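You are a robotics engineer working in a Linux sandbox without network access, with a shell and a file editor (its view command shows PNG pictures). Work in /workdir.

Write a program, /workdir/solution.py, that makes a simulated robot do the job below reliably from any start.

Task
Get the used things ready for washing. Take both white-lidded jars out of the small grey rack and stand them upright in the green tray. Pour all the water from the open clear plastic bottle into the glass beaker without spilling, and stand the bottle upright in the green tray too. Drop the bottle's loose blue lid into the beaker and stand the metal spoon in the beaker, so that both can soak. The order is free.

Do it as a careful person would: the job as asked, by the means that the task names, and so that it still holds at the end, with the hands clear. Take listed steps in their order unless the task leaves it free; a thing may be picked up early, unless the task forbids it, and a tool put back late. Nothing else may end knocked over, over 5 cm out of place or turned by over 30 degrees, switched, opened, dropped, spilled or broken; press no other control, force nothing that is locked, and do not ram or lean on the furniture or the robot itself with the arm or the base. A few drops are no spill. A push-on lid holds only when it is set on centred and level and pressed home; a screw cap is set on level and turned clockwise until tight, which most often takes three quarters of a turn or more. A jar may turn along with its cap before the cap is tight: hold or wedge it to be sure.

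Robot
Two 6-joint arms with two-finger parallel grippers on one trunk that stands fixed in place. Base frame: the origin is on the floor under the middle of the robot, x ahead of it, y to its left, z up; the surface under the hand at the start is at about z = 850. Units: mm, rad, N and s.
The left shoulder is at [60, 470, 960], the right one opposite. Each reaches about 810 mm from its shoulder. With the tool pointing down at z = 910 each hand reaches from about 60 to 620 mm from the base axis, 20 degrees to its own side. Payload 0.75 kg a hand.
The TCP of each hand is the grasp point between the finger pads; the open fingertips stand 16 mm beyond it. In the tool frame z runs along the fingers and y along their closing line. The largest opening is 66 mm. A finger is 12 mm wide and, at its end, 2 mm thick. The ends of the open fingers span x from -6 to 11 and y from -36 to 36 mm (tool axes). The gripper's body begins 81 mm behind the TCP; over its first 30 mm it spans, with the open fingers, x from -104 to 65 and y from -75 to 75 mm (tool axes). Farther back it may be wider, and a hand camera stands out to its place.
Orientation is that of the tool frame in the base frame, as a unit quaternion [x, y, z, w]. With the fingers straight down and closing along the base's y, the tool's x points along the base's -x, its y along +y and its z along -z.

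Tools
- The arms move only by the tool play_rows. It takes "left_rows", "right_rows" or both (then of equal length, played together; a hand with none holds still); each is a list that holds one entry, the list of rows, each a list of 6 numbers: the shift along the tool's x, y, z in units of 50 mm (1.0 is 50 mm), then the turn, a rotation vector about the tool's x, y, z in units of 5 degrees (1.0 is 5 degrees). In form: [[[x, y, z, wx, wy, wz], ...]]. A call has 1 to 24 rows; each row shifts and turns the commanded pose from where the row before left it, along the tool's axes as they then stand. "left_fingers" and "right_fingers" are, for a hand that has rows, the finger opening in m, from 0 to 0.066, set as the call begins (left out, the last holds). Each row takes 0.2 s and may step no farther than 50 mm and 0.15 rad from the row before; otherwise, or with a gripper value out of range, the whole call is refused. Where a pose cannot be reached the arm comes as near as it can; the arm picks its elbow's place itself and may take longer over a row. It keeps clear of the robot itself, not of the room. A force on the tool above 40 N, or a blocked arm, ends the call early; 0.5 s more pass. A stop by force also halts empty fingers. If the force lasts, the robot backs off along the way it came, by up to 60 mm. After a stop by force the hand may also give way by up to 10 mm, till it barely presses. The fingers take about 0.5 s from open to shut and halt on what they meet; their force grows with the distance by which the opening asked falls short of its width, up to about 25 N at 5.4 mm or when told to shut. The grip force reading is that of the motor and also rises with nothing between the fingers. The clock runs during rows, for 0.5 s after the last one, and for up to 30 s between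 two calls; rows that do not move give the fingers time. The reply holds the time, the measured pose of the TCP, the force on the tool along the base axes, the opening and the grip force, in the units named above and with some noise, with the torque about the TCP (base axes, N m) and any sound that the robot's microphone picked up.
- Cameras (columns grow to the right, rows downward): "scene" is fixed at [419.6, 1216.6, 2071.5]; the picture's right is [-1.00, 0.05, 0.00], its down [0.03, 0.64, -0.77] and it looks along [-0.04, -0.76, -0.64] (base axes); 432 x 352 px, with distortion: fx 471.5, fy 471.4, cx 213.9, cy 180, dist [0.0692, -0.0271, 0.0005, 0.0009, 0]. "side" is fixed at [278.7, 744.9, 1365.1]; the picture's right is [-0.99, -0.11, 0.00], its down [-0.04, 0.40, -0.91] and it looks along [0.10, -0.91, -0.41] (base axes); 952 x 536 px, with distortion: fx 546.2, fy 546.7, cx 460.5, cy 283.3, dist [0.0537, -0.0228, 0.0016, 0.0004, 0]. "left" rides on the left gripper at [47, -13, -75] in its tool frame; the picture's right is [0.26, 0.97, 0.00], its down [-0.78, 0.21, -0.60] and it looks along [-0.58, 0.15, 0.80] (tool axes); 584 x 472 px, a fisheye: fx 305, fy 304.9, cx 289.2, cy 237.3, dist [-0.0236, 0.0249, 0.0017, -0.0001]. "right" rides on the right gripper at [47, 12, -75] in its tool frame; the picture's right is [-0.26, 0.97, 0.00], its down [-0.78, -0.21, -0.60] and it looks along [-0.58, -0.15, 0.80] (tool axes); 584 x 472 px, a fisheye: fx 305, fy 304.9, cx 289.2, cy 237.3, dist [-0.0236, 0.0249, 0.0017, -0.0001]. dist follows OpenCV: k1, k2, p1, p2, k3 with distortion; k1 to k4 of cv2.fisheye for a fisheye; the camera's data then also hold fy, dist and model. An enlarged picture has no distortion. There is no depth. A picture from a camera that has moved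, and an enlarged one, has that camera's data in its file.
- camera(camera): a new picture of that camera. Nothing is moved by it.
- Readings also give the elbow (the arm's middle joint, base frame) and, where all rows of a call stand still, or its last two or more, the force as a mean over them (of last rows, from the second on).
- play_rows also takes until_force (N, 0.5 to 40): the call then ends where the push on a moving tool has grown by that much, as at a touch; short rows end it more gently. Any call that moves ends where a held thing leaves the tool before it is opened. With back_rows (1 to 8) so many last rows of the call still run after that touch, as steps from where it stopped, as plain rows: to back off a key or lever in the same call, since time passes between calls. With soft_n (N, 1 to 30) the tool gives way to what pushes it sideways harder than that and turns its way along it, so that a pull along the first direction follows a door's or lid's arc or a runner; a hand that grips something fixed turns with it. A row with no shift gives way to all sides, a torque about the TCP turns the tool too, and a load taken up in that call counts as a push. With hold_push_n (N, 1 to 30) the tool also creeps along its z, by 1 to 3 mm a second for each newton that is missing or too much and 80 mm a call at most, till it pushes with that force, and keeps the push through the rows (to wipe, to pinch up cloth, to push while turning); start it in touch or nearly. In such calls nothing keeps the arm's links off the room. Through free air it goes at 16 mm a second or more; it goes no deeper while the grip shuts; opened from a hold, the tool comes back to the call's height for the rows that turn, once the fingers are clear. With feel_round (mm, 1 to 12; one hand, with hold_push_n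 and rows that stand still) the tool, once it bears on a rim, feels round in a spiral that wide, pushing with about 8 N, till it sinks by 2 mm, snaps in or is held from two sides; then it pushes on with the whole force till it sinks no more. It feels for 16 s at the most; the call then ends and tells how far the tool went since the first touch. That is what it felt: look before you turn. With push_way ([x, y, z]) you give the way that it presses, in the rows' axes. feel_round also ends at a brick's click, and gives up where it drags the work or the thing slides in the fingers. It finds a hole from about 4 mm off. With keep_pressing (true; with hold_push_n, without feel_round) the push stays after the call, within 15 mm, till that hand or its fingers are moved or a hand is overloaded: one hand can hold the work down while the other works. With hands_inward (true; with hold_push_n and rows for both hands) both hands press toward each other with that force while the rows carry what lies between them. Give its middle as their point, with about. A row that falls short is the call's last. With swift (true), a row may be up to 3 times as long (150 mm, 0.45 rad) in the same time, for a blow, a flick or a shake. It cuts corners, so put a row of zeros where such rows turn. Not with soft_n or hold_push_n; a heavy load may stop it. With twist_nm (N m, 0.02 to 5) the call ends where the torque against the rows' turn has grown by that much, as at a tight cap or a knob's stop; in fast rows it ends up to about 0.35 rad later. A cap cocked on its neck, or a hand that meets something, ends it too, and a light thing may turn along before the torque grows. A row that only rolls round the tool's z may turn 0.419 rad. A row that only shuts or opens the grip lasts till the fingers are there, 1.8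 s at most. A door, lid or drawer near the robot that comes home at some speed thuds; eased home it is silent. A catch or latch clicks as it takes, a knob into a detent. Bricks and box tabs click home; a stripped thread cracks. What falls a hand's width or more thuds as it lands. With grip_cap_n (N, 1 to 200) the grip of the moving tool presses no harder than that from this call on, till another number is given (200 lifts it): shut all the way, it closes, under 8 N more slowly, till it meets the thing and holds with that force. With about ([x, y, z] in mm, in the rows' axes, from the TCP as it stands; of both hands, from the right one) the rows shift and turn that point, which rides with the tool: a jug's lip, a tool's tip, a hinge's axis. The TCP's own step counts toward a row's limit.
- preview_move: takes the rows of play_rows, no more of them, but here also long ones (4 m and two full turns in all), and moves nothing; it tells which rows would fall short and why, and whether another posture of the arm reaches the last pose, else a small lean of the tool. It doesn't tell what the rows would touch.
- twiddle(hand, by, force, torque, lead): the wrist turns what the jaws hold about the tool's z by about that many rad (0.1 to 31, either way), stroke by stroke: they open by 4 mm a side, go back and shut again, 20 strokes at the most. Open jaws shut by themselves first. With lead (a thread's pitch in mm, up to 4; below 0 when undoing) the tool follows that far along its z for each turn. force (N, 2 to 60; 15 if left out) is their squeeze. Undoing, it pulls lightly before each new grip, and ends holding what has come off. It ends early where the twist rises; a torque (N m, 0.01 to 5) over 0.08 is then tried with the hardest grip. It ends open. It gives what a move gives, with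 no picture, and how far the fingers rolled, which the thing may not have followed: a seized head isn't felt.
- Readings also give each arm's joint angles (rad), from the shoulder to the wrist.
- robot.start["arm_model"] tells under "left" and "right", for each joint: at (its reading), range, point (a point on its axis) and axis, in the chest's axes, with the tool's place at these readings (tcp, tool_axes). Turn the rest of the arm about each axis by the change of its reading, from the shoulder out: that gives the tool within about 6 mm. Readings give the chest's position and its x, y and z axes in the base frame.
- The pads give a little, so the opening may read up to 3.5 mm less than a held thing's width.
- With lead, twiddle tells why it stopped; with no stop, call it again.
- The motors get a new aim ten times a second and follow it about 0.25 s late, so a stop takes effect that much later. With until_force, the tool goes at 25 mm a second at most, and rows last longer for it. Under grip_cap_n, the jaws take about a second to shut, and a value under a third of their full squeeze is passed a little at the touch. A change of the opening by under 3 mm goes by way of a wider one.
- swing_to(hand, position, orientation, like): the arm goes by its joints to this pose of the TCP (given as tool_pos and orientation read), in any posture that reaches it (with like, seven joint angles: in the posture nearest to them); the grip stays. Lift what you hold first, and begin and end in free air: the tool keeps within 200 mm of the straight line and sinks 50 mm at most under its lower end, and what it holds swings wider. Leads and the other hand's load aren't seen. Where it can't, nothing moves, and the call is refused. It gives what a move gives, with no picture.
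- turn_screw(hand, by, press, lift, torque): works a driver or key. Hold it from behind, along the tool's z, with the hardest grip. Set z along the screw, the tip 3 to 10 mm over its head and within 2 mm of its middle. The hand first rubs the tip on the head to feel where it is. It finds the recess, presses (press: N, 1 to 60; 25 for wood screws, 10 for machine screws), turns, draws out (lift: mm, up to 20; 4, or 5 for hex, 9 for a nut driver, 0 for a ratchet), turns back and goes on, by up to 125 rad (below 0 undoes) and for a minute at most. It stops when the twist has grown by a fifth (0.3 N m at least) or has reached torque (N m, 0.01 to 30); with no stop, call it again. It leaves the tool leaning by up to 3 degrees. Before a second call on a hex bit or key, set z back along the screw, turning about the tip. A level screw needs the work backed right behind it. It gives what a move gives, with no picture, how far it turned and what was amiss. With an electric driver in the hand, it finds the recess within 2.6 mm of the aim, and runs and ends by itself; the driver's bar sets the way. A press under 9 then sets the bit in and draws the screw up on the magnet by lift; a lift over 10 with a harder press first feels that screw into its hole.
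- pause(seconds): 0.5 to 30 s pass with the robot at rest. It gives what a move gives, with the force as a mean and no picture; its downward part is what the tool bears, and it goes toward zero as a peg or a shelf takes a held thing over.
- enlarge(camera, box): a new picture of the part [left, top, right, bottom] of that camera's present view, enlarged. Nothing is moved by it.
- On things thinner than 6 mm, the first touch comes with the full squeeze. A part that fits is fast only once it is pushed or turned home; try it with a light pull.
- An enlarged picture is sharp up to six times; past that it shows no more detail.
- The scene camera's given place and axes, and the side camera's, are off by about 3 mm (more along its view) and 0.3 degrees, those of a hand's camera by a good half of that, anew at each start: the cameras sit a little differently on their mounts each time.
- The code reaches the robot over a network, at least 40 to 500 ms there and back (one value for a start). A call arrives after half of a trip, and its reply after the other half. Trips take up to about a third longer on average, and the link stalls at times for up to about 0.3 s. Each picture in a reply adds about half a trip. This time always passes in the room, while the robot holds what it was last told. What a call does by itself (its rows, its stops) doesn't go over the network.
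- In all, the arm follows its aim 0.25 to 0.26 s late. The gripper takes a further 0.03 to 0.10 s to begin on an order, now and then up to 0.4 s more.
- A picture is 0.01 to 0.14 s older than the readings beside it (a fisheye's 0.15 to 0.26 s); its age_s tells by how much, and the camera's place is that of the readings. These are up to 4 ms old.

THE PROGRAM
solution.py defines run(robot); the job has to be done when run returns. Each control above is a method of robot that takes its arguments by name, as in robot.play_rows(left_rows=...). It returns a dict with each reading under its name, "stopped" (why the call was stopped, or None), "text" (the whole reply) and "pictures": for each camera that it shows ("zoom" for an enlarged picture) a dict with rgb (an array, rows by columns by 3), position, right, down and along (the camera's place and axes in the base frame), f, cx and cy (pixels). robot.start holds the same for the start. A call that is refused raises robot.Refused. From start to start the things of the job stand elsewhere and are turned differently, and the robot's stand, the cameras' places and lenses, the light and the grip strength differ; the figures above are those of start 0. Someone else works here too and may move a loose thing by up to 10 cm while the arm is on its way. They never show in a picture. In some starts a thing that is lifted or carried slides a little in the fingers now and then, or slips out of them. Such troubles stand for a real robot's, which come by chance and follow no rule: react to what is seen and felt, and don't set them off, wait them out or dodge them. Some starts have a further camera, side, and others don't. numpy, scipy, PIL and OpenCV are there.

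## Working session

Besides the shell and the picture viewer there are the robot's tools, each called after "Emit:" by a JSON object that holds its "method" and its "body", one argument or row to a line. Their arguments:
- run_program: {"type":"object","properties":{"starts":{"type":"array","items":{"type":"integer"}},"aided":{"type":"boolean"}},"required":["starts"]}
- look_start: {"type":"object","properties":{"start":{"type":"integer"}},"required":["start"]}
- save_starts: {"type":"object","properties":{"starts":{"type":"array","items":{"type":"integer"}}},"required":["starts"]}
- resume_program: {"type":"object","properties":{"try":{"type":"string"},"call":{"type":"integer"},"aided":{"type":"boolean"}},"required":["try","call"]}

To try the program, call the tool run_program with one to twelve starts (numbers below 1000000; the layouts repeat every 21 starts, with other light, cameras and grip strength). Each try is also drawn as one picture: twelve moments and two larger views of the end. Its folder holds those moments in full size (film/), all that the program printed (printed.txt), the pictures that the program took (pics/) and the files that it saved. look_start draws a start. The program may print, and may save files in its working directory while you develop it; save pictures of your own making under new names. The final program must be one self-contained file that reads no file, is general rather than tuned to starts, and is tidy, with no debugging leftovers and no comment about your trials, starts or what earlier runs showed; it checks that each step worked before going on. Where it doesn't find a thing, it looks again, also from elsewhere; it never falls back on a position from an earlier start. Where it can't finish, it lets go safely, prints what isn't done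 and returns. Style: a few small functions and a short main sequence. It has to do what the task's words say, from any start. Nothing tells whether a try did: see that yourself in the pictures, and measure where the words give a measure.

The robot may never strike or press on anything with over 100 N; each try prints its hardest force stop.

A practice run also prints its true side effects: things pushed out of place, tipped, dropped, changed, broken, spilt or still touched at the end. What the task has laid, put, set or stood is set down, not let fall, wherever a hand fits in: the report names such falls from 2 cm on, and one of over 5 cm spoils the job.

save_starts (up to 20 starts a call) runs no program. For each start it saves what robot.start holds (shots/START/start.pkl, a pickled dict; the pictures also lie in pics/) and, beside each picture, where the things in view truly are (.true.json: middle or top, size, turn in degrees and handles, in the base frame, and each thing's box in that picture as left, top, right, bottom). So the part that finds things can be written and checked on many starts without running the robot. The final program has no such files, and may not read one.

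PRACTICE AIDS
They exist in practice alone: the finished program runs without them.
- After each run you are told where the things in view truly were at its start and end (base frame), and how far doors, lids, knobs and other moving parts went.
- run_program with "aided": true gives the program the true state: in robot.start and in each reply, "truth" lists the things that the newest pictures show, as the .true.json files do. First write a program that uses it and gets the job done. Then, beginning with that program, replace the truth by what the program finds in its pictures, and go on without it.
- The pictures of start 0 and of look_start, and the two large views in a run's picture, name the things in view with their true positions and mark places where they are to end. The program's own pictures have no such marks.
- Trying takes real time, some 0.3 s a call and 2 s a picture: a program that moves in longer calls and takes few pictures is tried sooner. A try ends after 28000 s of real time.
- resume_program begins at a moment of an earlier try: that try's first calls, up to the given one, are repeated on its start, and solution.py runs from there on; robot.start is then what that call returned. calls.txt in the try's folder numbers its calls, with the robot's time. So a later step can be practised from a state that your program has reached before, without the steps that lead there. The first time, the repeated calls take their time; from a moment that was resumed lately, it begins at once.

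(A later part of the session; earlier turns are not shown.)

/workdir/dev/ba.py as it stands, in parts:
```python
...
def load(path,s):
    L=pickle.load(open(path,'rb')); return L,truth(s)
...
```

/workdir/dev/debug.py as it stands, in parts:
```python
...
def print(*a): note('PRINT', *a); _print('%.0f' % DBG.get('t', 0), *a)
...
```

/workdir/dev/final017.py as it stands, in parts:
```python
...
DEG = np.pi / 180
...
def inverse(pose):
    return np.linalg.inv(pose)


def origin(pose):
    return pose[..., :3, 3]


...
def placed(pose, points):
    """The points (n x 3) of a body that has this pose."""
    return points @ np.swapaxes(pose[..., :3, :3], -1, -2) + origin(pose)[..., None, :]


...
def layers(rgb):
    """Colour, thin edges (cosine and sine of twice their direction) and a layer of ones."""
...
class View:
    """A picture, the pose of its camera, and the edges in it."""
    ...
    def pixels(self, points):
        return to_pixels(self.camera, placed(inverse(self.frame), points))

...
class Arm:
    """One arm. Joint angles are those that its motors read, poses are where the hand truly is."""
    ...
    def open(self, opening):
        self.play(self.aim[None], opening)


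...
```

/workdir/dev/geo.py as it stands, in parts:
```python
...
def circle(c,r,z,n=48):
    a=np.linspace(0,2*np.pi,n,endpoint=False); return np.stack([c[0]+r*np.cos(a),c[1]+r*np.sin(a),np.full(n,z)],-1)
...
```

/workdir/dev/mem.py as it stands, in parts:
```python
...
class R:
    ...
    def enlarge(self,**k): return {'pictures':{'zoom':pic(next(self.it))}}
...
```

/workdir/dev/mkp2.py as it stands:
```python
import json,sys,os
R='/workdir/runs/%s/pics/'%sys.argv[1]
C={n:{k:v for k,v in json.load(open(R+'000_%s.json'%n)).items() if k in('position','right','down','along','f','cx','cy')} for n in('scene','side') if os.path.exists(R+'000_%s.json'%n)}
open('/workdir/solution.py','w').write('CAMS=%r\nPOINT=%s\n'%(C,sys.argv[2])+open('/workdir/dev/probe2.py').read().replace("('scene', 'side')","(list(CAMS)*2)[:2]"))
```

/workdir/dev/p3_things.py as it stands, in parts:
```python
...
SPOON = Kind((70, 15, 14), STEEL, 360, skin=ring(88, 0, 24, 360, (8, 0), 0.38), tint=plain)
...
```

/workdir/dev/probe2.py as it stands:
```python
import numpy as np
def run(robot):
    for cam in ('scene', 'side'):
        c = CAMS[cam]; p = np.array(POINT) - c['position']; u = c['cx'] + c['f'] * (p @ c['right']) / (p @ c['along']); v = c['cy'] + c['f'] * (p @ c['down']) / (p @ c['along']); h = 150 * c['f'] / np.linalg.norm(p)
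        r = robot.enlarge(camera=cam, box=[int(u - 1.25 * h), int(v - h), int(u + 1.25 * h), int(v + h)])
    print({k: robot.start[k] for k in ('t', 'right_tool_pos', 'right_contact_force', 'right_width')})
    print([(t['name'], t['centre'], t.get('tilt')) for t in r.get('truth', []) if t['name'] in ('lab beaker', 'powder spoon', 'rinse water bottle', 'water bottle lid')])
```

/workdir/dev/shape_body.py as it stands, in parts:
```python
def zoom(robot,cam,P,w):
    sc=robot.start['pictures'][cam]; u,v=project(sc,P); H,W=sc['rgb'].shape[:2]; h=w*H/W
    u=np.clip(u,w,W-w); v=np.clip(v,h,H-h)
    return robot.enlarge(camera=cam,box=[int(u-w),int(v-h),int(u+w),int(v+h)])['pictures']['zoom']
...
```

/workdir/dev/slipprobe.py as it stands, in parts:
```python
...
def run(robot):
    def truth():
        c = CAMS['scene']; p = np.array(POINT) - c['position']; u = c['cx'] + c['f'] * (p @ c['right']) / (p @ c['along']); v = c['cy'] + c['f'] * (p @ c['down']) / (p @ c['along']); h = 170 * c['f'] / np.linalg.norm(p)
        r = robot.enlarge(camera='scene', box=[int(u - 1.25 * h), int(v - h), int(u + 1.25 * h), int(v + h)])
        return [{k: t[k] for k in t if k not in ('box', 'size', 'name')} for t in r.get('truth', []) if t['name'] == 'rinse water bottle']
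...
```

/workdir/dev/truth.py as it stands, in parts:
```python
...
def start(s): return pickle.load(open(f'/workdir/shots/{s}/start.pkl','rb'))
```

Emit:
{"method": "resume_program", "body": {
  "try": "021_start88",
  "call": 169,
  "aided": true
}}

```text
start 88: the program ran to its end; ended at 321 s after 2 calls; force stops 0; side effects: spoon is still touched; water bottle/cap does not stay where it was left; picture: runs/036_start88/film.png
truly, at the start (base frame, mm): rinse water bottle middle [525.0, -202.0, 897.0], turned -112.0 degrees; lab beaker middle [310.0, -52.0, 897.0], turned 94.0 degrees; jar tray top [596.0, 31.0, 854.0], turned -105.0 degrees; slurry jar middle [401.0, 180.0, 878.0], turned -90.0 degrees; sample jar middle [401.0, 100.0, 878.0], turned -50.0 degrees; water bottle lid middle [320.0, 40.0, 855.0], turned -90.0 degrees; powder spoon middle [301.0, -184.0, 857.0], turned -62.0 degrees; ethanol pump middle [595.0, 450.0, 1046.0], slid to -0.0 (shut 0.0, open 20.0); jar lid middle [401.0, 100.0, 901.0], turned -50.0 degrees; ethanol dispenser middle [571.0, 450.0, 936.0], turned -90.0 degrees; jar lid middle [401.0, 180.0, 901.0], turned -90.0 degrees; lab balance side door middle [490.0, 829.0, 1042.0], slid to 0.0 (shut 0.0, open 108.0); grit pot middle [600.0, 575.0, 880.0], turned -90.0 degrees
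truly, at the end (base frame, mm): rinse water bottle middle [583.0, -25.0, 901.0], turned -112.0 degrees; lab beaker middle [297.0, -34.0, 897.0], turned 90.0 degrees; jar tray top [596.0, 31.0, 854.0], turned -105.0 degrees; slurry jar middle [576.0, 69.0, 878.0], turned -114.0 degrees; sample jar middle [633.0, 55.0, 878.0], turned -86.0 degrees; water bottle lid middle [299.0, -32.0, 867.0], turned -103.0 degrees; powder spoon middle [298.0, -34.0, 939.0], turned 136.0 degrees; transfer rack middle [420.0, 139.0, 858.0], turned -90.0 degrees; jar lid middle [576.0, 69.0, 901.0], turned -114.0 degrees; jar tray middle [596.0, 31.0, 864.0], turned -105.0 degrees; jar lid middle [633.0, 55.0, 901.0], turned -86.0 degrees; lab balance tare button middle [372.0, 870.0, 911.0], slid to -0.0 (shut 0.0, open 2.0); lab balance side door middle [490.0, 829.0, 1042.0], slid to 0.0 (shut 0.0, open 108.0); back button middle [602.0, -375.0, 1018.0], slid to -0.0 (shut 0.0, open 4.0)
truly, parts that move: ethanol pump slides from 0 (shut) to 20 (open) mm: -0 at the start, -0 to -0 on the way, -0 at the end; lab balance side door slides from 0 (shut) to 108 (open) mm: 0 at the start, 0 to 0 on the way, 0 at the end; lab balance tare button slides from 0 (shut) to 2 (open) mm: -0 at the start, -0 to -0 on the way, -0 at the end; mixer start button slides from 0 (shut) to 4 (open) mm: -0 at the start, -0 to -0 on the way, -0 at the end; mixer time dial turns from 0 (shut) to 90 (open) degrees: 0 at the start, 0 to 0 on the way, 0 at the end; back button slides from 0 (shut) to 4 (open) mm: -0 at the start, -0 to -0 on the way, -0 at the end; next button slides from 0 (shut) to 4 (open) mm: -0 at the start, -0 to -0 on the way, -0 at the end; cell light switch turns from 0 (shut) to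 90 (open) degrees: 90 at the start, 90 to 90 on the way, 90 at the end
{'t': 321.0, 'right_tool_pos': [328.6, -50.2, 983.1], 'right_contact_force': [2.7, 2.6, 4.3], 'right_width': 6.7}
[('rinse water bottle', [583.0, -25.0, 901.0], 0), ('lab beaker', [297.0, -34.0, 897.0], 0), ('water bottle lid', [299.0, -32.0, 866.0], 16), ('powder spoon', [298.0, -34.0, 939.0], 99)]
```

```bash
cd /workdir/dev; cp final017.py ../solution.py; python3 - <<'E'
import cv2,glob,numpy as np
fs=sorted(glob.glob('/workdir/runs/036_start88/pics/*zoom.png'))[-2:]
ims=[cv2.resize(cv2.imread(f),(560,448),interpolation=cv2.INTER_CUBIC) for f in fs]
h=cv2.imread('/workdir/runs/021_start88/pics/195_right.png')[::-1,::-1]
ims.append(cv2.resize(h,(554,448)))
cv2.imwrite('out.png',np.hstack(ims))
E
```

```text
(no output)
```

View /workdir/dev/out.png

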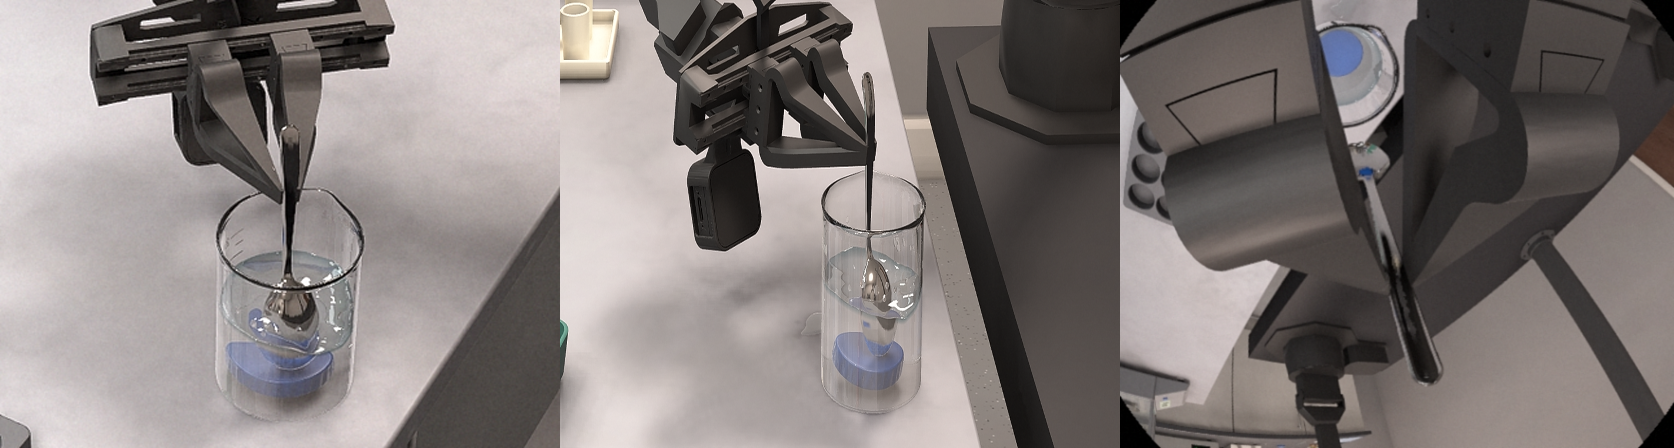

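```bash
cd /workdir/dev; python3 - <<'E'
import cv2,glob,json,numpy as np
cells=[]
for f in sorted(glob.glob('/workdir/runs/021_start88/pics/*zoom.png')):
    c=json.load(open(f[:-3]+'json')); im=cv2.imread(f)
    def px(p):
        p=np.array(p,float)-c['position']; return np.array([c['cx']+c['f']*(p@c['right'])/(p@c['along']),c['cy']+c['f']*(p@c['down'])/(p@c['along'])])
    u=px([303,-43,900])
    if not(40<u[0]<im.shape[1]-40 and 50<u[1]<im.shape[0]-40): continue
    k=2.2*1800/c['f']
    M=np.array([[k,0,120-k*u[0]],[0,k,150-k*u[1]]]); o=cv2.warpAffine(im,M,(240,300),flags=cv2.INTER_CUBIC)
    for (x,y),col in(((310,-52),(0,0,255)),((297,-34),(0,200,0))):
        for a in np.linspace(0,6.28,24): cv2.circle(o,tuple(int(v) for v in M@[*px([x+35*np.cos(a),y+35*np.sin(a),944]),1]),1,col,-1)
    cv2.putText(o,f.split('/')[-1][:3],(4,18),0,0.6,(255,0,0),2); cells.append(o)
cells=cells[-14:]; cells+=[cells[0]*0]*(-len(cells)%7)
cv2.imwrite('out.png',np.vstack([np.hstack(cells[i:i+7]) for i in range(0,len(cells),7)]))
E
```

```text
(no output)
```

View /workdir/dev/out.png

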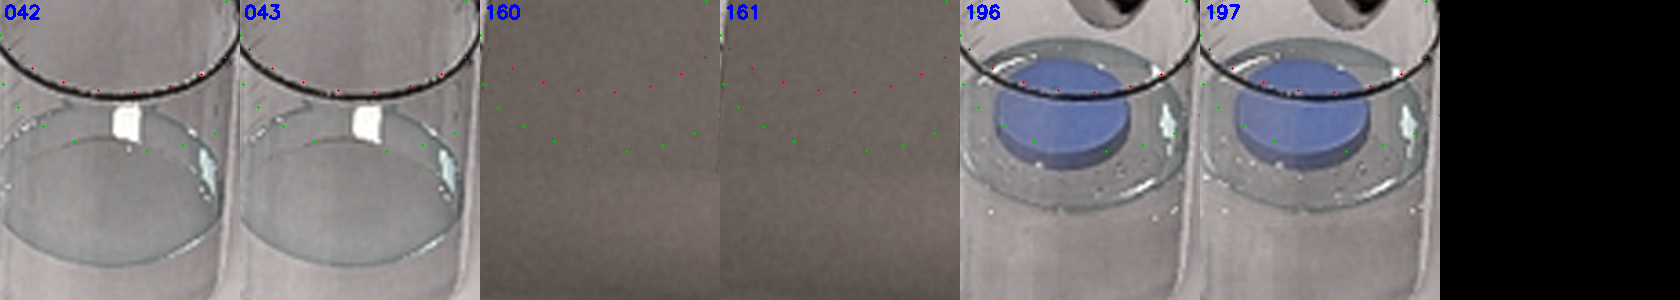

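```bash
cd /workdir/dev; python3 mkp2.py 021_start88 '[310,-52,990]'; sed -i 's/h = 150 \*/h = 130 */' ../solution.py; cat >> ../solution.py <<'E'
    print([t for t in r.get('truth', []) if t['name'] == 'powder spoon'], robot.start['right_orientation'], robot.start['right_joint angles'])
    import numpy as np
    from scipy.spatial.transform import Rotation as R
    rot = R.from_quat(robot.start['right_orientation'])
    print(rot.as_matrix().round(2))
E
```

```text
(no output)
```

Emit:
{"method": "resume_program", "body": {
  "try": "021_start88",
  "call": 165,
  "aided": true
}}

```text
start 88: the program crashed; ended at 317 s after 0 calls; force stops 0; side effects: spoon is still touched; picture: runs/037_start88/film.png
truly, at the start (base frame, mm): rinse water bottle middle [525.0, -202.0, 897.0], turned -112.0 degrees; lab beaker middle [310.0, -52.0, 897.0], turned 94.0 degrees; jar tray top [596.0, 31.0, 854.0], turned -105.0 degrees; slurry jar middle [401.0, 180.0, 878.0], turned -90.0 degrees; sample jar middle [401.0, 100.0, 878.0], turned -50.0 degrees; water bottle lid middle [320.0, 40.0, 855.0], turned -90.0 degrees; powder spoon middle [301.0, -184.0, 857.0], turned -62.0 degrees; ethanol pump middle [595.0, 450.0, 1046.0], slid to -0.0 (shut 0.0, open 20.0); jar lid middle [401.0, 100.0, 901.0], turned -50.0 degrees; ethanol dispenser middle [571.0, 450.0, 936.0], turned -90.0 degrees; jar lid middle [401.0, 180.0, 901.0], turned -90.0 degrees; lab balance side door middle [490.0, 829.0, 1042.0], slid to 0.0 (shut 0.0, open 108.0); grit pot middle [600.0, 575.0, 880.0], turned -90.0 degrees
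truly, at the end (base frame, mm): rinse water bottle middle [583.0, -25.0, 901.0], turned -112.0 degrees; lab beaker middle [310.0, -52.0, 897.0], turned 94.0 degrees; jar tray top [596.0, 31.0, 854.0], turned -105.0 degrees; slurry jar middle [576.0, 69.0, 878.0], turned -114.0 degrees; sample jar middle [633.0, 55.0, 878.0], turned -86.0 degrees; water bottle lid middle [316.0, -58.0, 894.0], turned -103.0 degrees; powder spoon middle [287.0, -23.0, 1039.0], turned 146.0 degrees; transfer rack middle [420.0, 139.0, 858.0], turned -90.0 degrees; jar lid middle [576.0, 69.0, 901.0], turned -114.0 degrees; jar tray middle [596.0, 31.0, 864.0], turned -105.0 degrees; jar lid middle [633.0, 55.0, 901.0], turned -86.0 degrees; lab balance tare button middle [372.0, 870.0, 911.0], slid to -0.0 (shut 0.0, open 2.0); lab balance side door middle [490.0, 829.0, 1042.0], slid to 0.0 (shut 0.0, open 108.0)
truly, parts that move: ethanol pump slides from 0 (shut) to 20 (open) mm: -0 at the start, -0 to -0 on the way, -0 at the end; lab balance side door slides from 0 (shut) to 108 (open) mm: 0 at the start, 0 to 0 on the way, 0 at the end; lab balance tare button slides from 0 (shut) to 2 (open) mm: -0 at the start, -0 to -0 on the way, -0 at the end; mixer start button slides from 0 (shut) to 4 (open) mm: -0 at the start, -0 to -0 on the way, -0 at the end; mixer time dial turns from 0 (shut) to 90 (open) degrees: 0 at the start, 0 to 0 on the way, 0 at the end; back button slides from 0 (shut) to 4 (open) mm: -0 at the start, -0 to -0 on the way, -0 at the end; next button slides from 0 (shut) to 4 (open) mm: -0 at the start, -0 to -0 on the way, -0 at the end; cell light switch turns from 0 (shut) to 90 (open) degrees: 90 at the start, 90 to 90 on the way, 90 at the end
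Traceback (most recent call last):
  File "solution.py", line 6, in run
    c = CAMS[cam]; p = np.array(POINT) - c['position']; u = c['cx'] + c['f'] * (p @ c['right']) / (p @ c['along']); v = c['cy'] + c['f'] * (p @ c['down']) / (p @ c['along']); h = 130 * c['f'] / np.linalg.norm(p)
                       ^^
UnboundLocalError: cannot access local variable 'np' where it is not associated with a value
```

```bash
cd /workdir/dev; cp final017.py ../solution.py; python3 - <<'E'
import cv2,glob,numpy as np
fs=sorted(glob.glob('/workdir/runs/037_start88/pics/*zoom.png'))[-2:]
cv2.imwrite('out.png',np.hstack([cv2.resize(cv2.imread(f),(600,480),interpolation=cv2.INTER_CUBIC) for f in fs]))
E
```

```text
Traceback (most recent call last):
  File "<stdin>", line 3, in <module>
    return _nx.concatenate(arrs, 1, dtype=dtype, casting=casting)
           ~~~~~~~~~~~~~~~^^^^^^^^^^^^^^^^^^^^^^^^^^^^^^^^^^^^^^^
ValueError: need at least one array to concatenate
```

View /workdir/dev/out.png

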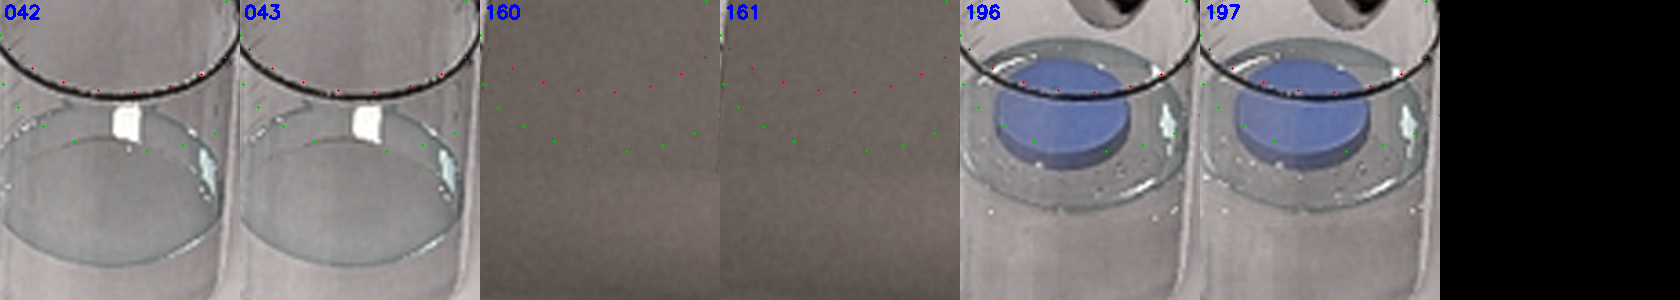

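```bash
cd /workdir/dev; python3 mkp2.py 021_start88 '[310,-52,950]'; head -2 ../solution.py > head.tmp; cat head.tmp - > ../solution.py <<'E'
import numpy as np
from scipy.spatial.transform import Rotation as R
def run(robot):
    def truth():
        c = CAMS['side']; p = np.array(POINT) - c['position']; u = c['cx'] + c['f'] * (p @ c['right']) / (p @ c['along']); v = c['cy'] + c['f'] * (p @ c['down']) / (p @ c['along']); h = 120 * c['f'] / np.linalg.norm(p)
        r = robot.enlarge(camera='side', box=[int(u - 1.25 * h), int(v - h), int(u + 1.25 * h), int(v + h)])
        return [(t['name'][-6:], t['centre'], t.get('tilt')) for t in r.get('truth', []) if t['name'] in ('lab beaker', 'powder spoon', 'water bottle lid')]
    s = robot.start
    rot = R.from_quat(s['right_orientation'])
    print(s['right_tool_pos'], s['right_joint angles'], rot.as_matrix()[:, 2].round(2), truth())
    step = rot.inv().apply((np.array([328.6, -50.2, 983.1]) - s['right_tool_pos']) / 16) / 50
    for i in range(8):
        r = robot.play_rows(right_rows=[[[*step, 0, 0, 0]] * 2])
        print(r['right_tool_pos'], r['stopped'], truth())
E
```

```text
(no output)
```

Emit:
{"method": "resume_program", "body": {
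  "try": "021_start88",
  "call": 165,
  "aided": true
}}

```text
start 88: the program ran to its end; ended at 325 s after 17 calls; force stops 0; side effects: spoon is still touched; picture: runs/038_start88/film.png
truly, at the start (base frame, mm): rinse water bottle middle [525.0, -202.0, 897.0], turned -112.0 degrees; lab beaker middle [310.0, -52.0, 897.0], turned 94.0 degrees; jar tray top [596.0, 31.0, 854.0], turned -105.0 degrees; slurry jar middle [401.0, 180.0, 878.0], turned -90.0 degrees; sample jar middle [401.0, 100.0, 878.0], turned -50.0 degrees; water bottle lid middle [320.0, 40.0, 855.0], turned -90.0 degrees; powder spoon middle [301.0, -184.0, 857.0], turned -62.0 degrees; ethanol pump middle [595.0, 450.0, 1046.0], slid to -0.0 (shut 0.0, open 20.0); jar lid middle [401.0, 100.0, 901.0], turned -50.0 degrees; ethanol dispenser middle [571.0, 450.0, 936.0], turned -90.0 degrees; jar lid middle [401.0, 180.0, 901.0], turned -90.0 degrees; lab balance side door middle [490.0, 829.0, 1042.0], slid to 0.0 (shut 0.0, open 108.0); grit pot middle [600.0, 575.0, 880.0], turned -90.0 degrees
truly, at the end (base frame, mm): rinse water bottle middle [583.0, -25.0, 901.0], turned -112.0 degrees; lab beaker middle [316.0, -55.0, 897.0], turned 90.0 degrees; jar tray top [596.0, 31.0, 854.0], turned -105.0 degrees; slurry jar middle [576.0, 69.0, 878.0], turned -114.0 degrees; sample jar middle [633.0, 55.0, 878.0], turned -86.0 degrees; powder spoon middle [288.0, -24.0, 942.0], turned 133.0 degrees; transfer rack middle [420.0, 139.0, 858.0], turned -90.0 degrees; jar lid middle [576.0, 69.0, 901.0], turned -114.0 degrees; jar tray middle [596.0, 31.0, 864.0], turned -105.0 degrees; jar lid middle [633.0, 55.0, 901.0], turned -86.0 degrees; lab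 balance tare button middle [372.0, 870.0, 911.0], slid to -0.0 (shut 0.0, open 2.0); lab balance side door middle [490.0, 829.0, 1042.0], slid to 0.0 (shut 0.0, open 108.0); back button middle [602.0, -375.0, 1018.0], slid to -0.0 (shut 0.0, open 4.0)
truly, parts that move: ethanol pump slides from 0 (shut) to 20 (open) mm: -0 at the start, -0 to -0 on the way, -0 at the end; lab balance side door slides from 0 (shut) to 108 (open) mm: 0 at the start, 0 to 0 on the way, 0 at the end; lab balance tare button slides from 0 (shut) to 2 (open) mm: -0 at the start, -0 to -0 on the way, -0 at the end; back button slides from 0 (shut) to 4 (open) mm: -0 at the start, -0 to -0 on the way, -0 at the end
[312.1, -38.9, 1085.8] [0.632, 0.457, 0.0, 1.45, 1.466, 1.592, 1.272] [-0.63  0.77 -0.09] [('beaker', [310.0, -52.0, 897.0], 0), (' spoon', [287.0, -23.0, 1039.0], 93)]
[312.8, -38.5, 1074.1] None [('beaker', [310.0, -52.0, 897.0], 0), (' spoon', [287.0, -23.0, 1027.0], 93)]
[314.7, -39.6, 1062.0] None [('beaker', [310.0, -52.0, 897.0], 0), (' spoon', [289.0, -24.0, 1016.0], 93)]
[316.0, -40.1, 1060.5] None [('beaker', [310.0, -51.0, 898.0], 1), (' spoon', [289.0, -24.0, 1015.0], 94)]
[318.1, -41.7, 1039.5] None [('beaker', [305.0, -44.0, 899.0], 4), (' spoon', [283.0, -17.0, 995.0], 116)]
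[321.3, -44.5, 1023.1] None [('beaker', [306.0, -45.0, 897.0], 0), (' spoon', [285.0, -20.0, 980.0], 116)]
[323.7, -45.3, 1010.7] None [('beaker', [307.0, -46.0, 897.0], 0), (' spoon', [287.0, -21.0, 968.0], 116)]
[324.6, -46.2, 997.9] None [('beaker', [311.0, -50.0, 897.0], 0), (' spoon', [288.0, -22.0, 956.0], 117)]
[326.0, -47.7, 984.5] None [('beaker', [316.0, -55.0, 897.0], 0), (' spoon', [288.0, -24.0, 942.0], 117)]
```

```bash
cd /workdir/dev; cp final017.py ../solution.py; python3 - <<'E'
import cv2,glob,numpy as np
fs=sorted(glob.glob('/workdir/runs/038_start88/pics/*zoom.png'))[-9:-1]
ims=[cv2.imread(f) for f in fs]; ims=[cv2.resize(i,(400,int(400*i.shape[0]/i.shape[1])),interpolation=cv2.INTER_AREA) for i in ims]
cv2.imwrite('out.png',np.vstack([np.hstack(ims[:4]),np.hstack(ims[4:])]))
E
```

```text
(no output)
```

View /workdir/dev/out.png

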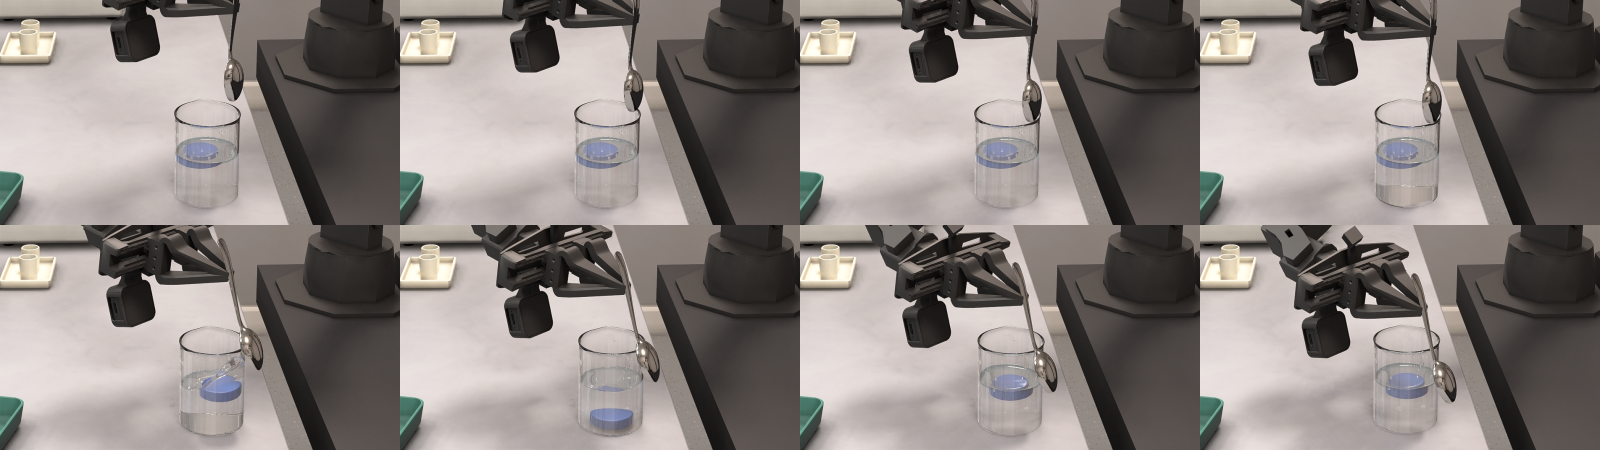

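```bash
cd /workdir/dev; cat tr.sh; grep -n "def trace" -A60 debug.py | cut -c1-200; ls ../runs/014_* -d | tr '\n' ' '; ls ../runs/013_start30
```

```text
#!/bin/sh
# concise trace
for r in "$@"; do echo "== $r"; grep -v -e '   see ' -e '   errors' -e ' look ' -e 'trouble$' /workdir/runs/$r/trace.txt | awk '!s[$0]++' | sed -e 's/ q \[.*//' -e 's/  */ /g' | cut -c1-170; done
39:def trace(tag, *a):
40-    W = DBG.get('world')
41-    if tag == 'world': DBG['world'] = a[0]
42-    elif tag in ('  see', '  seek') and a[1] > -9:
43-        t, sc, P, view = a
44-        off = '' if t.pose is None else 'lat %.1f dep %.1f' % (length(np.cross(origin(P - view.frame), origin(t.pose - view.frame))) / view.away(P), view.away(P) - view.away(t.pose))
45-        note(tag, t.name, '%.2f' % sc, 'd%.0f' % view.away(P), off, origin(P) if tag == '  seek' else '')
46-        LOG['events'].append((tag, DBG['n'], t.name, sc, P, view.frame.copy()))
47-    elif tag == 'plan':
48-        t, cost, m, g = a; note('plan', t.name, m.arm.name, 'cost %.1f' % cost, 'pitch %.0f' % (np.arcsin(-g[2, 2]) / DEG), 'h %.0f' % g[2, 3], 'flip', m.flip)
49-    elif tag in ('reach', 'grasp', 'stand', 'pour', 'drop', 'dip'):
50-        t, arm, q = a; E = inverse(arm.pose(q)) @ arm.pose()
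51-        note(tag, t.name, 'call', DBG['n'], 'at', origin(arm.pose(q)), 'miss', origin(arm.pose() - arm.pose(q)), 'rot %.1f' % (length(rotation_vector(E)) / DEG), 'w', arm.width, 'F', DBG['last'][ar
52-        LOG['events'].append((tag, DBG['n'], t.name, arm.name, arm.pose(), arm.grip))
53-        if tag != 'reach' and SHOTS and 'side' in W.robot.start['pictures']:
54-            cam = W.robot.start['pictures']['side']; c = to_pixels(cam, placed(inverse(camera_frame(cam)), origin(arm.pose())[None] - 30 * Z))[0]
55-            h = 150 * cam['f'] / length(origin(arm.pose()) - cam['position']); c = np.clip(c, [h * 1.4, h * 0.8], np.array(cam['rgb'].shape[1::-1]) - [h * 1.4 + 1, h * 0.8 + 1])
56-            r = W.robot.enlarge(camera='side', box=[int(v) for v in (c[0] - h * 1.4, c[1] - h * 0.8, c[0] + h * 1.4, c[1] + h * 0.8)])
57-            LOG['events'].append(('shot', DBG['n'], tag + ' ' + t.name))
58-    else: note(tag, *a)
59-_search = search
60-def search(view, kind, *a, **k):
61-    out = _search(view, kind, *a, **k)
62-    if kind is SPOON_CLOSE_UP: note('  close call', DBG['n'], '%.2f' % out[1], origin(out[0] - a[0]))
63-    return out
64-_look = Map.look
65-def look(self, arm, *a, **k):
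66-    note('look', arm.name, 'call', DBG['n'] + 2, origin(arm.pose()), 'held', arm.held and arm.held.name)
67-    out = _look(self, arm, *a, **k)
68-    LOG['events'].append(('look', DBG['n'], arm.name, self.view.frame.copy(), {t.name: t.pose for t in self.things}, arm.held and arm.held.name, arm.grip, [t.name for t in out]))
69-    offs = [TRUE[TN[t.name][0]][0][:2] - origin(t.pose)[:2] for t in self.standing() if t.name in ('tray', 'beaker', 'lid', 'bottle', 'spoon') and TN[t.name][0] in TRUE]
70-    if offs: DBG['off'] = np.r_[np.median(offs, 0), 0]
71-    note('  errors', arm.errors[:6] / DEG, arm.errors[6:])
72-    return out
73-Map.look = look
74-_run = run
75-_print = print
76-def print(*a): note('PRINT', *a); _print('%.0f' % DBG.get('t', 0), *a)
77-def run(robot):
78-    t0 = time.time()
79-    try: _run(Rec(robot))
80-    except Exception: _print(traceback.format_exc())
81-    _print('robot time %.0f, real %.0f, calls %d' % (DBG.get('t', 0), time.time() - t0, DBG['n']))
82-    open('trace.txt', 'w').write('\n'.join(LOG.get('lines', [])))
83-    pickle.dump(LOG, open('log.pkl', 'wb'))
../runs/014_start44 ../runs/014_start50 ../runs/014_start51 ../runs/014_start52 ../runs/014_start53 ../runs/014_start54 ../runs/014_start55 ../runs/014_start56 ../runs/014_start57 ../runs/014_start58 ../runs/014_start59 ../runs/014_start60 calls.txt
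film
film.png
log.pkl
pics
printed.txt
solution.py
trace.txt
```

```bash
cd /workdir/dev; sed -n 1,38p debug.py | cut -c1-220; sed -n 51p debug.py | cut -c190-420; grep -h " dip " ../runs/01[2-4]_*/trace.txt | cut -c1-330 | head -5; cat held.py | head -40
```

```text
# ---- practice only
import pickle, time, traceback
np.set_printoptions(suppress=True, linewidth=250, precision=1)
LOG = dict(events=[], calls=[]); DBG = {}
TN = {'tray': ['jar tray'], 'beaker': ['lab beaker'], 'lid': ['water bottle lid'], 'bottle': ['rinse water bottle'], 'spoon': ['powder spoon'],
      'first jar': ['slurry jar', 'sample jar'], 'second jar': ['slurry jar', 'sample jar']}
TRUE = {}
def note(*a):
    LOG.setdefault('lines', []).append('%5.1f ' % DBG.get('t', 0) + ' '.join(str(x) for x in a))
class Rec:
    def __init__(self, robot): self._r = robot; self.start = robot.start; self.Refused = robot.Refused; LOG['start'] = robot.start
    def __getattr__(self, name):
        def call(**k):
            r = getattr(self._r, name)(**k); DBG['t'] = r.get('t', DBG.get('t')); DBG['n'] = DBG.get('n', 0) + 1
            LOG['calls'].append((name, k, r))
            if 't' in r: DBG['last'] = r
            if r.get('stopped'): note('STOP call', DBG['n'], name, r['stopped'])
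            for line in r['text'].split('\n'):
                if 'sound' in line.lower() or 'heard' in line.lower(): note('SOUND', line[:200])
            for t in r.get('truth') or []:
                if t['name'] in sum(TN.values(), []) and t.get('centre', t.get('top'))[0] < 720:
                    c = np.array(t.get('centre', t.get('top')))
                    if t['name'] in TRUE and length((c - TRUE[t['name']][0])[:2]) > 2.5 and c[2] < 905: note('  TRUE moved call', DBG['n'], t['name'], TRUE[t['name']][0], '->', c, 'tilt', t.get('tilt'))
                    TRUE[t['name']] = c, t
            W = DBG.get('world')
            for arm in (W.arms if W and 't' in r else []):
                if arm.held:
                    q = np.delete(r[arm.name + '_joint angles'], 2); P = arm.pose(q) @ inverse(arm.grip); mid = placed(P, np.array([[0, 0, {'spoon': 7, 'lid': 5.5, 'bottle': 47}.get(arm.held.name, 24)]]))[0]
                    xs = [x for x in r.get('truth') or [] if x['name'] in TN[arm.held.name] and x['centre'][0] < 720]
                    if xs:
                        x = min(xs, key=lambda x: length(x['centre'] - mid)); d = (x['centre'] - DBG.get('off', 0) - mid) @ arm.pose(q)[:3, :3]; dt = x.get('tilt', 0) - np.arccos(P[2, 2].clip(-1, 1)) / DEG
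                        old = DBG.get('inhand')
                        if old is None or old[0] is not arm.held or length(d - old[1]) > 4 or abs(dt - old[2]) > 5:
                            note('     in hand', arm.held.name, 'call', DBG['n'], d, 'tilt off %.0f' % dt, 'w', r[arm.name + '_width'], 'z', x['centre'][2]); DBG['inhand'] = arm.held, d, dt
            return r
        return call
ast'][arm.name + '_contact_force'], 'q', q)
322.9 dip spoon call 185 at [276.8 -72.9 980.3] miss [2.4 0.7 4.3] rot 0.5 w 8.1 F [3.0, 1.8, 11.3] q [ 0.7  0.6  1.5  1.2  1.7 -2.1]
396.5 dip spoon call 208 at [344.1  36.8 980.3] miss [2.9 0.2 5.1] rot 1.0 w 1.8 F [1.6, 0.3, 8.3] q [0.7 0.7 1.3 1.5 1.3 1.2]
384.0 dip spoon call 189 at [ 377.5 -148.5  980.3] miss [0.6 0.8 1.1] rot 0.6 w 7.9 F [-1.7, -0.9, 10.1] q [0.4 0.5 1.6 1.2 1.6 1.1]
393.4 dip spoon call 187 at [ 359.4 -122.3  980.3] miss [-0.3  1.   6.1] rot 1.4 w 8.3 F [4.9, 0.4, 9.2] q [0.4 0.4 1.9 1.4 1.4 0.8]
423.3 dip spoon call 238 at [461.1 -93.3 980.3] miss [ 0.5 -0.4  1.7] rot 0.3 w 8.1 F [1.8, 1.7, 8.4] q [0.4 0.6 1.6 1.5 1.2 1. ]
import sys,pickle,cv2,numpy as np
from tv import *
ims=[]
for run in sys.argv[2:]:
    L=pickle.load(open(f'/workdir/runs/{run}/log.pkl','rb'))
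    for e in L['events']:
        if e[0]=='look' and e[5] and sys.argv[1] in e[5]:
            cam=list(L['calls'][e[1]-1][2]['pictures'].values())[0]
            v=View(cam,layers(cam['rgb']))
            class R: start=L['start']
            v.frame=Arm(R,e[2]).mount
            kind={'bottle':BOTTLE,'spoon':SPOON,'lid':LID}.get(e[5],JAR)
            im=np.ascontiguousarray((255*(cam['rgb']/255.)**0.7).astype(np.uint8)[...,::-1])
            P=inverse(e[6]); 
            if not kind.headings: c=placed(e[6],origin(v.frame)[None])[0]; P=P@turn(Z,bearing(c))
            for p in v.pixels(placed(P,kind.outline[0])): cv2.circle(im,(int(p[0]),int(p[1])),1,(0,0,255),-1)
            im=np.ascontiguousarray(im[::-1,::-1]); cv2.putText(im,'%s %d'%(run[9:],e[1]),(3,14),0,0.5,(0,255,255),1); ims.append(im)
ims=ims[:9]
while len(ims)%3: ims.append(ims[0]*0)
cv2.imwrite('out.png',np.vstack([np.hstack(ims[i:i+3]) for i in range(0,len(ims),3)]))
```

```bash
cd /workdir/dev; cat tv.py | head -8; cat > dipstat.py <<'E'
import sys,pickle,glob,numpy as np
from tv import *
np.set_printoptions(suppress=True,precision=0,linewidth=200)
out=[]
for f in sorted(glob.glob('/workdir/runs/01[1-4]_*/log.pkl')):
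    L=pickle.load(open(f,'rb')); ev=L['events']
    class R: start=L['start']
    for i,e in enumerate(ev):
        if e[0]!='dip': continue
        lk=[x for x in ev[:i] if x[0]=='look'][-1]
        if lk[5]!='spoon': continue
        n=lk[1]; rep=L['calls'][n-1][2]; tr={t['name']:t for c in L['calls'][n-1:n+2] for t in c[2].get('truth') or []}
        if 'powder spoon' not in tr or 'lab beaker' not in tr: continue
        arm=Arm(R,lk[2]); hand=lk[3]@inverse(arm.mount); P=hand@inverse(lk[6])
        off=np.r_[np.array(tr['lab beaker']['centre'][:2])-origin(lk[4]['beaker'])[:2],0]
        mid=placed(P,np.array([[0,0,7]]))[0]; d=(tr['powder spoon']['centre']-off-mid)@P[:3,:3]
        dt=tr['powder spoon']['tilt']-np.arccos(P[2,2])/DEG
        g=lk[6]; tip=d[2]-70*np.sin(dt*DEG)
        gr=[x for x in ev[:i] if x[0]=='grasp'][-1]; w=L['calls'][n-2][2][lk[2]+'_width']
        print(f.split('/')[3],lk[2][0],'pitch %.0f'%(np.arcsin(-g[2,2])/DEG),'toward %+d'%np.sign(g[0,2]+1e-3),'roll %+d'%np.sign(g[0,0]),'lean %.0f'%(np.arccos(P[2,2])/DEG-90),'d',d,'dt %.0f'%dt,'tip %.0f'%tip,'w',w)
        cam=list(rep['pictures'].values())[0]
        out.append(dict(run=f.split('/')[3],cam=cam,mount=arm.mount,grip=g,d=d,dt=dt,w=w,P=P))
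pickle.dump(out,open('dips.pkl','wb'))
E
python3 dipstat.py
```

```text
import sys,time,pickle,glob; from truth import *; from sheet import sheet
exec(''.join(open(f).read() for f in sorted(glob.glob('/workdir/dev/p[0-9]_*.py'))))
np.set_printoptions(suppress=True,linewidth=200,precision=1)
KN={'jar tray':TRAY,'rack':RACK,'lab beaker':BEAKER,'water bottle lid':LID,'slurry jar':JAR,'sample jar':JAR,'rinse water bottle':BOTTLE,'powder spoon':SPOON}
def trace(*a): pass
def tposes(s):
    T=truth(s if s<40 else s%21); T['rack']=dict(centre=np.array(T['sample jar']['centre'])+[19,40,0],yaw=90); out={}
    for n,k in KN.items():
011_start12 r pitch 78 toward +1 roll -1 lean -0 d [110.   4.  -1.] dt -1 tip -0 w 8.2
011_start15 r pitch 58 toward +1 roll +1 lean -0 d [110.   8.  -4.] dt 1 tip -5 w 7.0
011_start16 r pitch 78 toward +1 roll -1 lean -0 d [105.  -2.  -0.] dt 0 tip -1 w 8.3
011_start17 r pitch 78 toward +1 roll +1 lean 0 d [115.   2.  -4.] dt -0 tip -4 w 7.7
011_start19 r pitch 45 toward +1 roll +1 lean -0 d [ 2.  1. -1.] dt -1 tip 0 w 7.2
011_start20 r pitch 90 toward +1 roll +1 lean -10 d [-84.   7.   7.] dt 10 tip -5 w 6.4
011_start21 r pitch 58 toward +1 roll +1 lean -1 d [-2. -1.  1.] dt -0 tip 1 w 6.9
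011_start22 r pitch 45 toward +1 roll +1 lean -0 d [ 0.  1. -1.] dt 1 tip -3 w 6.9
011_start8 r pitch 78 toward +1 roll +1 lean -1 d [ 0. -2.  1.] dt 1 tip 0 w 7.8
012_start29 r pitch 78 toward +1 roll +1 lean -0 d [112.  -3.   6.] dt 0 tip 6 w 8.1
012_start30 r pitch 78 toward +1 roll -1 lean -1 d [109.   2.  -1.] dt 3 tip -4 w 1.8
012_start31 r pitch 78 toward +1 roll -1 lean -0 d [-3. -2. -7.] dt 0 tip -8 w 7.9
012_start32 r pitch 78 toward +1 roll -1 lean 0 d [114.   3.  -1.] dt -0 tip -1 w 8.3
012_start33 r pitch 78 toward +1 roll -1 lean -0 d [109.   3.  -7.] dt 4 tip -12 w 8.1
012_start34 r pitch 45 toward +1 roll +1 lean -1 d [ 4.  3. -6.] dt 1 tip -7 w 7.1
012_start35 r pitch 78 toward +1 roll -1 lean -0 d [ 99.  -2. -43.] dt 42 tip -91 w 7.8
012_start36 r pitch 58 toward +1 roll +1 lean -1 d [106.  -2.  -5.] dt -0 tip -4 w 7.0
012_start37 r pitch 78 toward +1 roll -1 lean -0 d [-1. -1. -0.] dt -1 tip 1 w 8.2
012_start38 r pitch 78 toward +1 roll +1 lean -1 d [ 3. -2. -5.] dt -0 tip -4 w 8.0
012_start39 r pitch 58 toward +1 roll +1 lean -1 d [ 1.  1. -4.] dt 1 tip -5 w 7.2
012_start40 r pitch 45 toward +1 roll +1 lean -0 d [108.  -2.  -4.] dt 0 tip -4 w 7.0
013_start30 r pitch 78 toward +1 roll -1 lean -11 d [106.   3.  -6.] dt 4 tip -11 w 6.5
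013_start33 r pitch 78 toward +1 roll -1 lean -11 d [108.   6.  -6.] dt 1 tip -7 w 6.8
013_start35 r pitch 56 toward +1 roll +1 lean -10 d [107.   8.   0.] dt 0 tip 0 w 5.8
013_start41 r pitch 78 toward +1 roll +1 lean -10 d [111.   1.   0.] dt 0 tip 0 w 6.5
013_start42 r pitch 56 toward +1 roll +1 lean -10 d [110.  -5.  -6.] dt 1 tip -7 w 5.8
013_start43 r pitch 56 toward +1 roll +1 lean -10 d [ 3.  2. -4.] dt 0 tip -4 w 6.0
013_start45 r pitch 56 toward +1 roll +1 lean -10 d [2. 1. 6.] dt 0 tip 5 w 5.9
013_start46 r pitch 90 toward +1 roll +1 lean -11 d [-2. -1.  2.] dt 1 tip 2 w 6.5
013_start47 r pitch 67 toward +1 roll -1 lean -11 d [-1.  5. -1.] dt 1 tip -2 w 6.1
013_start48 r pitch 78 toward +1 roll -1 lean -10 d [99.  1. -2.] dt 0 tip -2 w 6.8
013_start49 r pitch 45 toward +1 roll +1 lean -10 d [-0.  1. -3.] dt 0 tip -3 w 5.9
014_start44 r pitch 78 toward +1 roll -1 lean -10 d [110.   3.  -0.] dt 0 tip -0 w 6.8
014_start50 r pitch 67 toward +1 roll +1 lean -10 d [-3. -1. -1.] dt 1 tip -3 w 6.1
014_start51 r pitch 78 toward +1 roll -1 lean -10 d [-6.  2. -8.] dt 4 tip -13 w 6.5
014_start52 r pitch 78 toward +1 roll -1 lean -11 d [-2.  1. -0.] dt 1 tip -1 w 6.8
014_start53 r pitch 90 toward +1 roll +1 lean -10 d [102.  -0.  -6.] dt 3 tip -10 w 6.4
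014_start54 r pitch 78 toward +1 roll -1 lean -11 d [106.  -4.  -0.] dt 1 tip -1 w 6.8
014_start55 r pitch 56 toward +1 roll +1 lean -11 d [112.   2.   3.] dt 1 tip 3 w 6.2
014_start56 r pitch 78 toward +1 roll -1 lean -10 d [-4. -3. -5.] dt 0 tip -5 w 6.8
014_start57 r pitch 56 toward +1 roll +1 lean -1 d [105.  -9.  -4.] dt 1 tip -5 w 6.1
014_start58 r pitch 78 toward +1 roll -1 lean -10 d [-3. -0.  2.] dt 0 tip 2 w 7.0
014_start59 r pitch 78 toward +1 roll +1 lean -10 d [113.   3.  -2.] dt 3 tip -6 w 6.3
014_start60 r pitch 56 toward +1 roll +1 lean -10 d [111.   4.   4.] dt 0 tip 3 w 5.9
```

```bash
cd /workdir/dev; cat > dipview.py <<'E'
import sys,pickle,cv2,numpy as np
from tv import *
D=pickle.load(open('dips.pkl','rb')); ims=[]
for name in sys.argv[1:]:
    c=[d for d in D if d['run']==name][0]
    v=View(c['cam'],layers(c['cam']['rgb'])); v.frame=c['mount']
    im=np.ascontiguousarray((255*(c['cam']['rgb']/255.)**0.7).astype(np.uint8)[...,::-1])
    for p in v.pixels(placed(inverse(c['grip']),SPOON.outline[0])): cv2.circle(im,(int(p[0]),int(p[1])),1,(0,0,255),-1)
    im=np.ascontiguousarray(im[::-1,::-1][:,130:430]); cv2.putText(im,'%s p%.0f r%+d dt%.0f'%(name[9:],np.arcsin(-c['grip'][2,2])/DEG,np.sign(c['grip'][0,0]),c['dt']),(3,14),0,0.5,(0,255,255),1); ims.append(im)
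while len(ims)%5: ims.append(ims[0]*0)
cv2.imwrite('out.png',np.vstack([np.hstack(ims[i:i+5]) for i in range(0,len(ims),5)]))
E
python3 dipview.py 011_start20 013_start46 013_start41 013_start42 013_start49 012_start35 014_start51 014_start52 013_start47 014_start58
```

```text
(no output)
```

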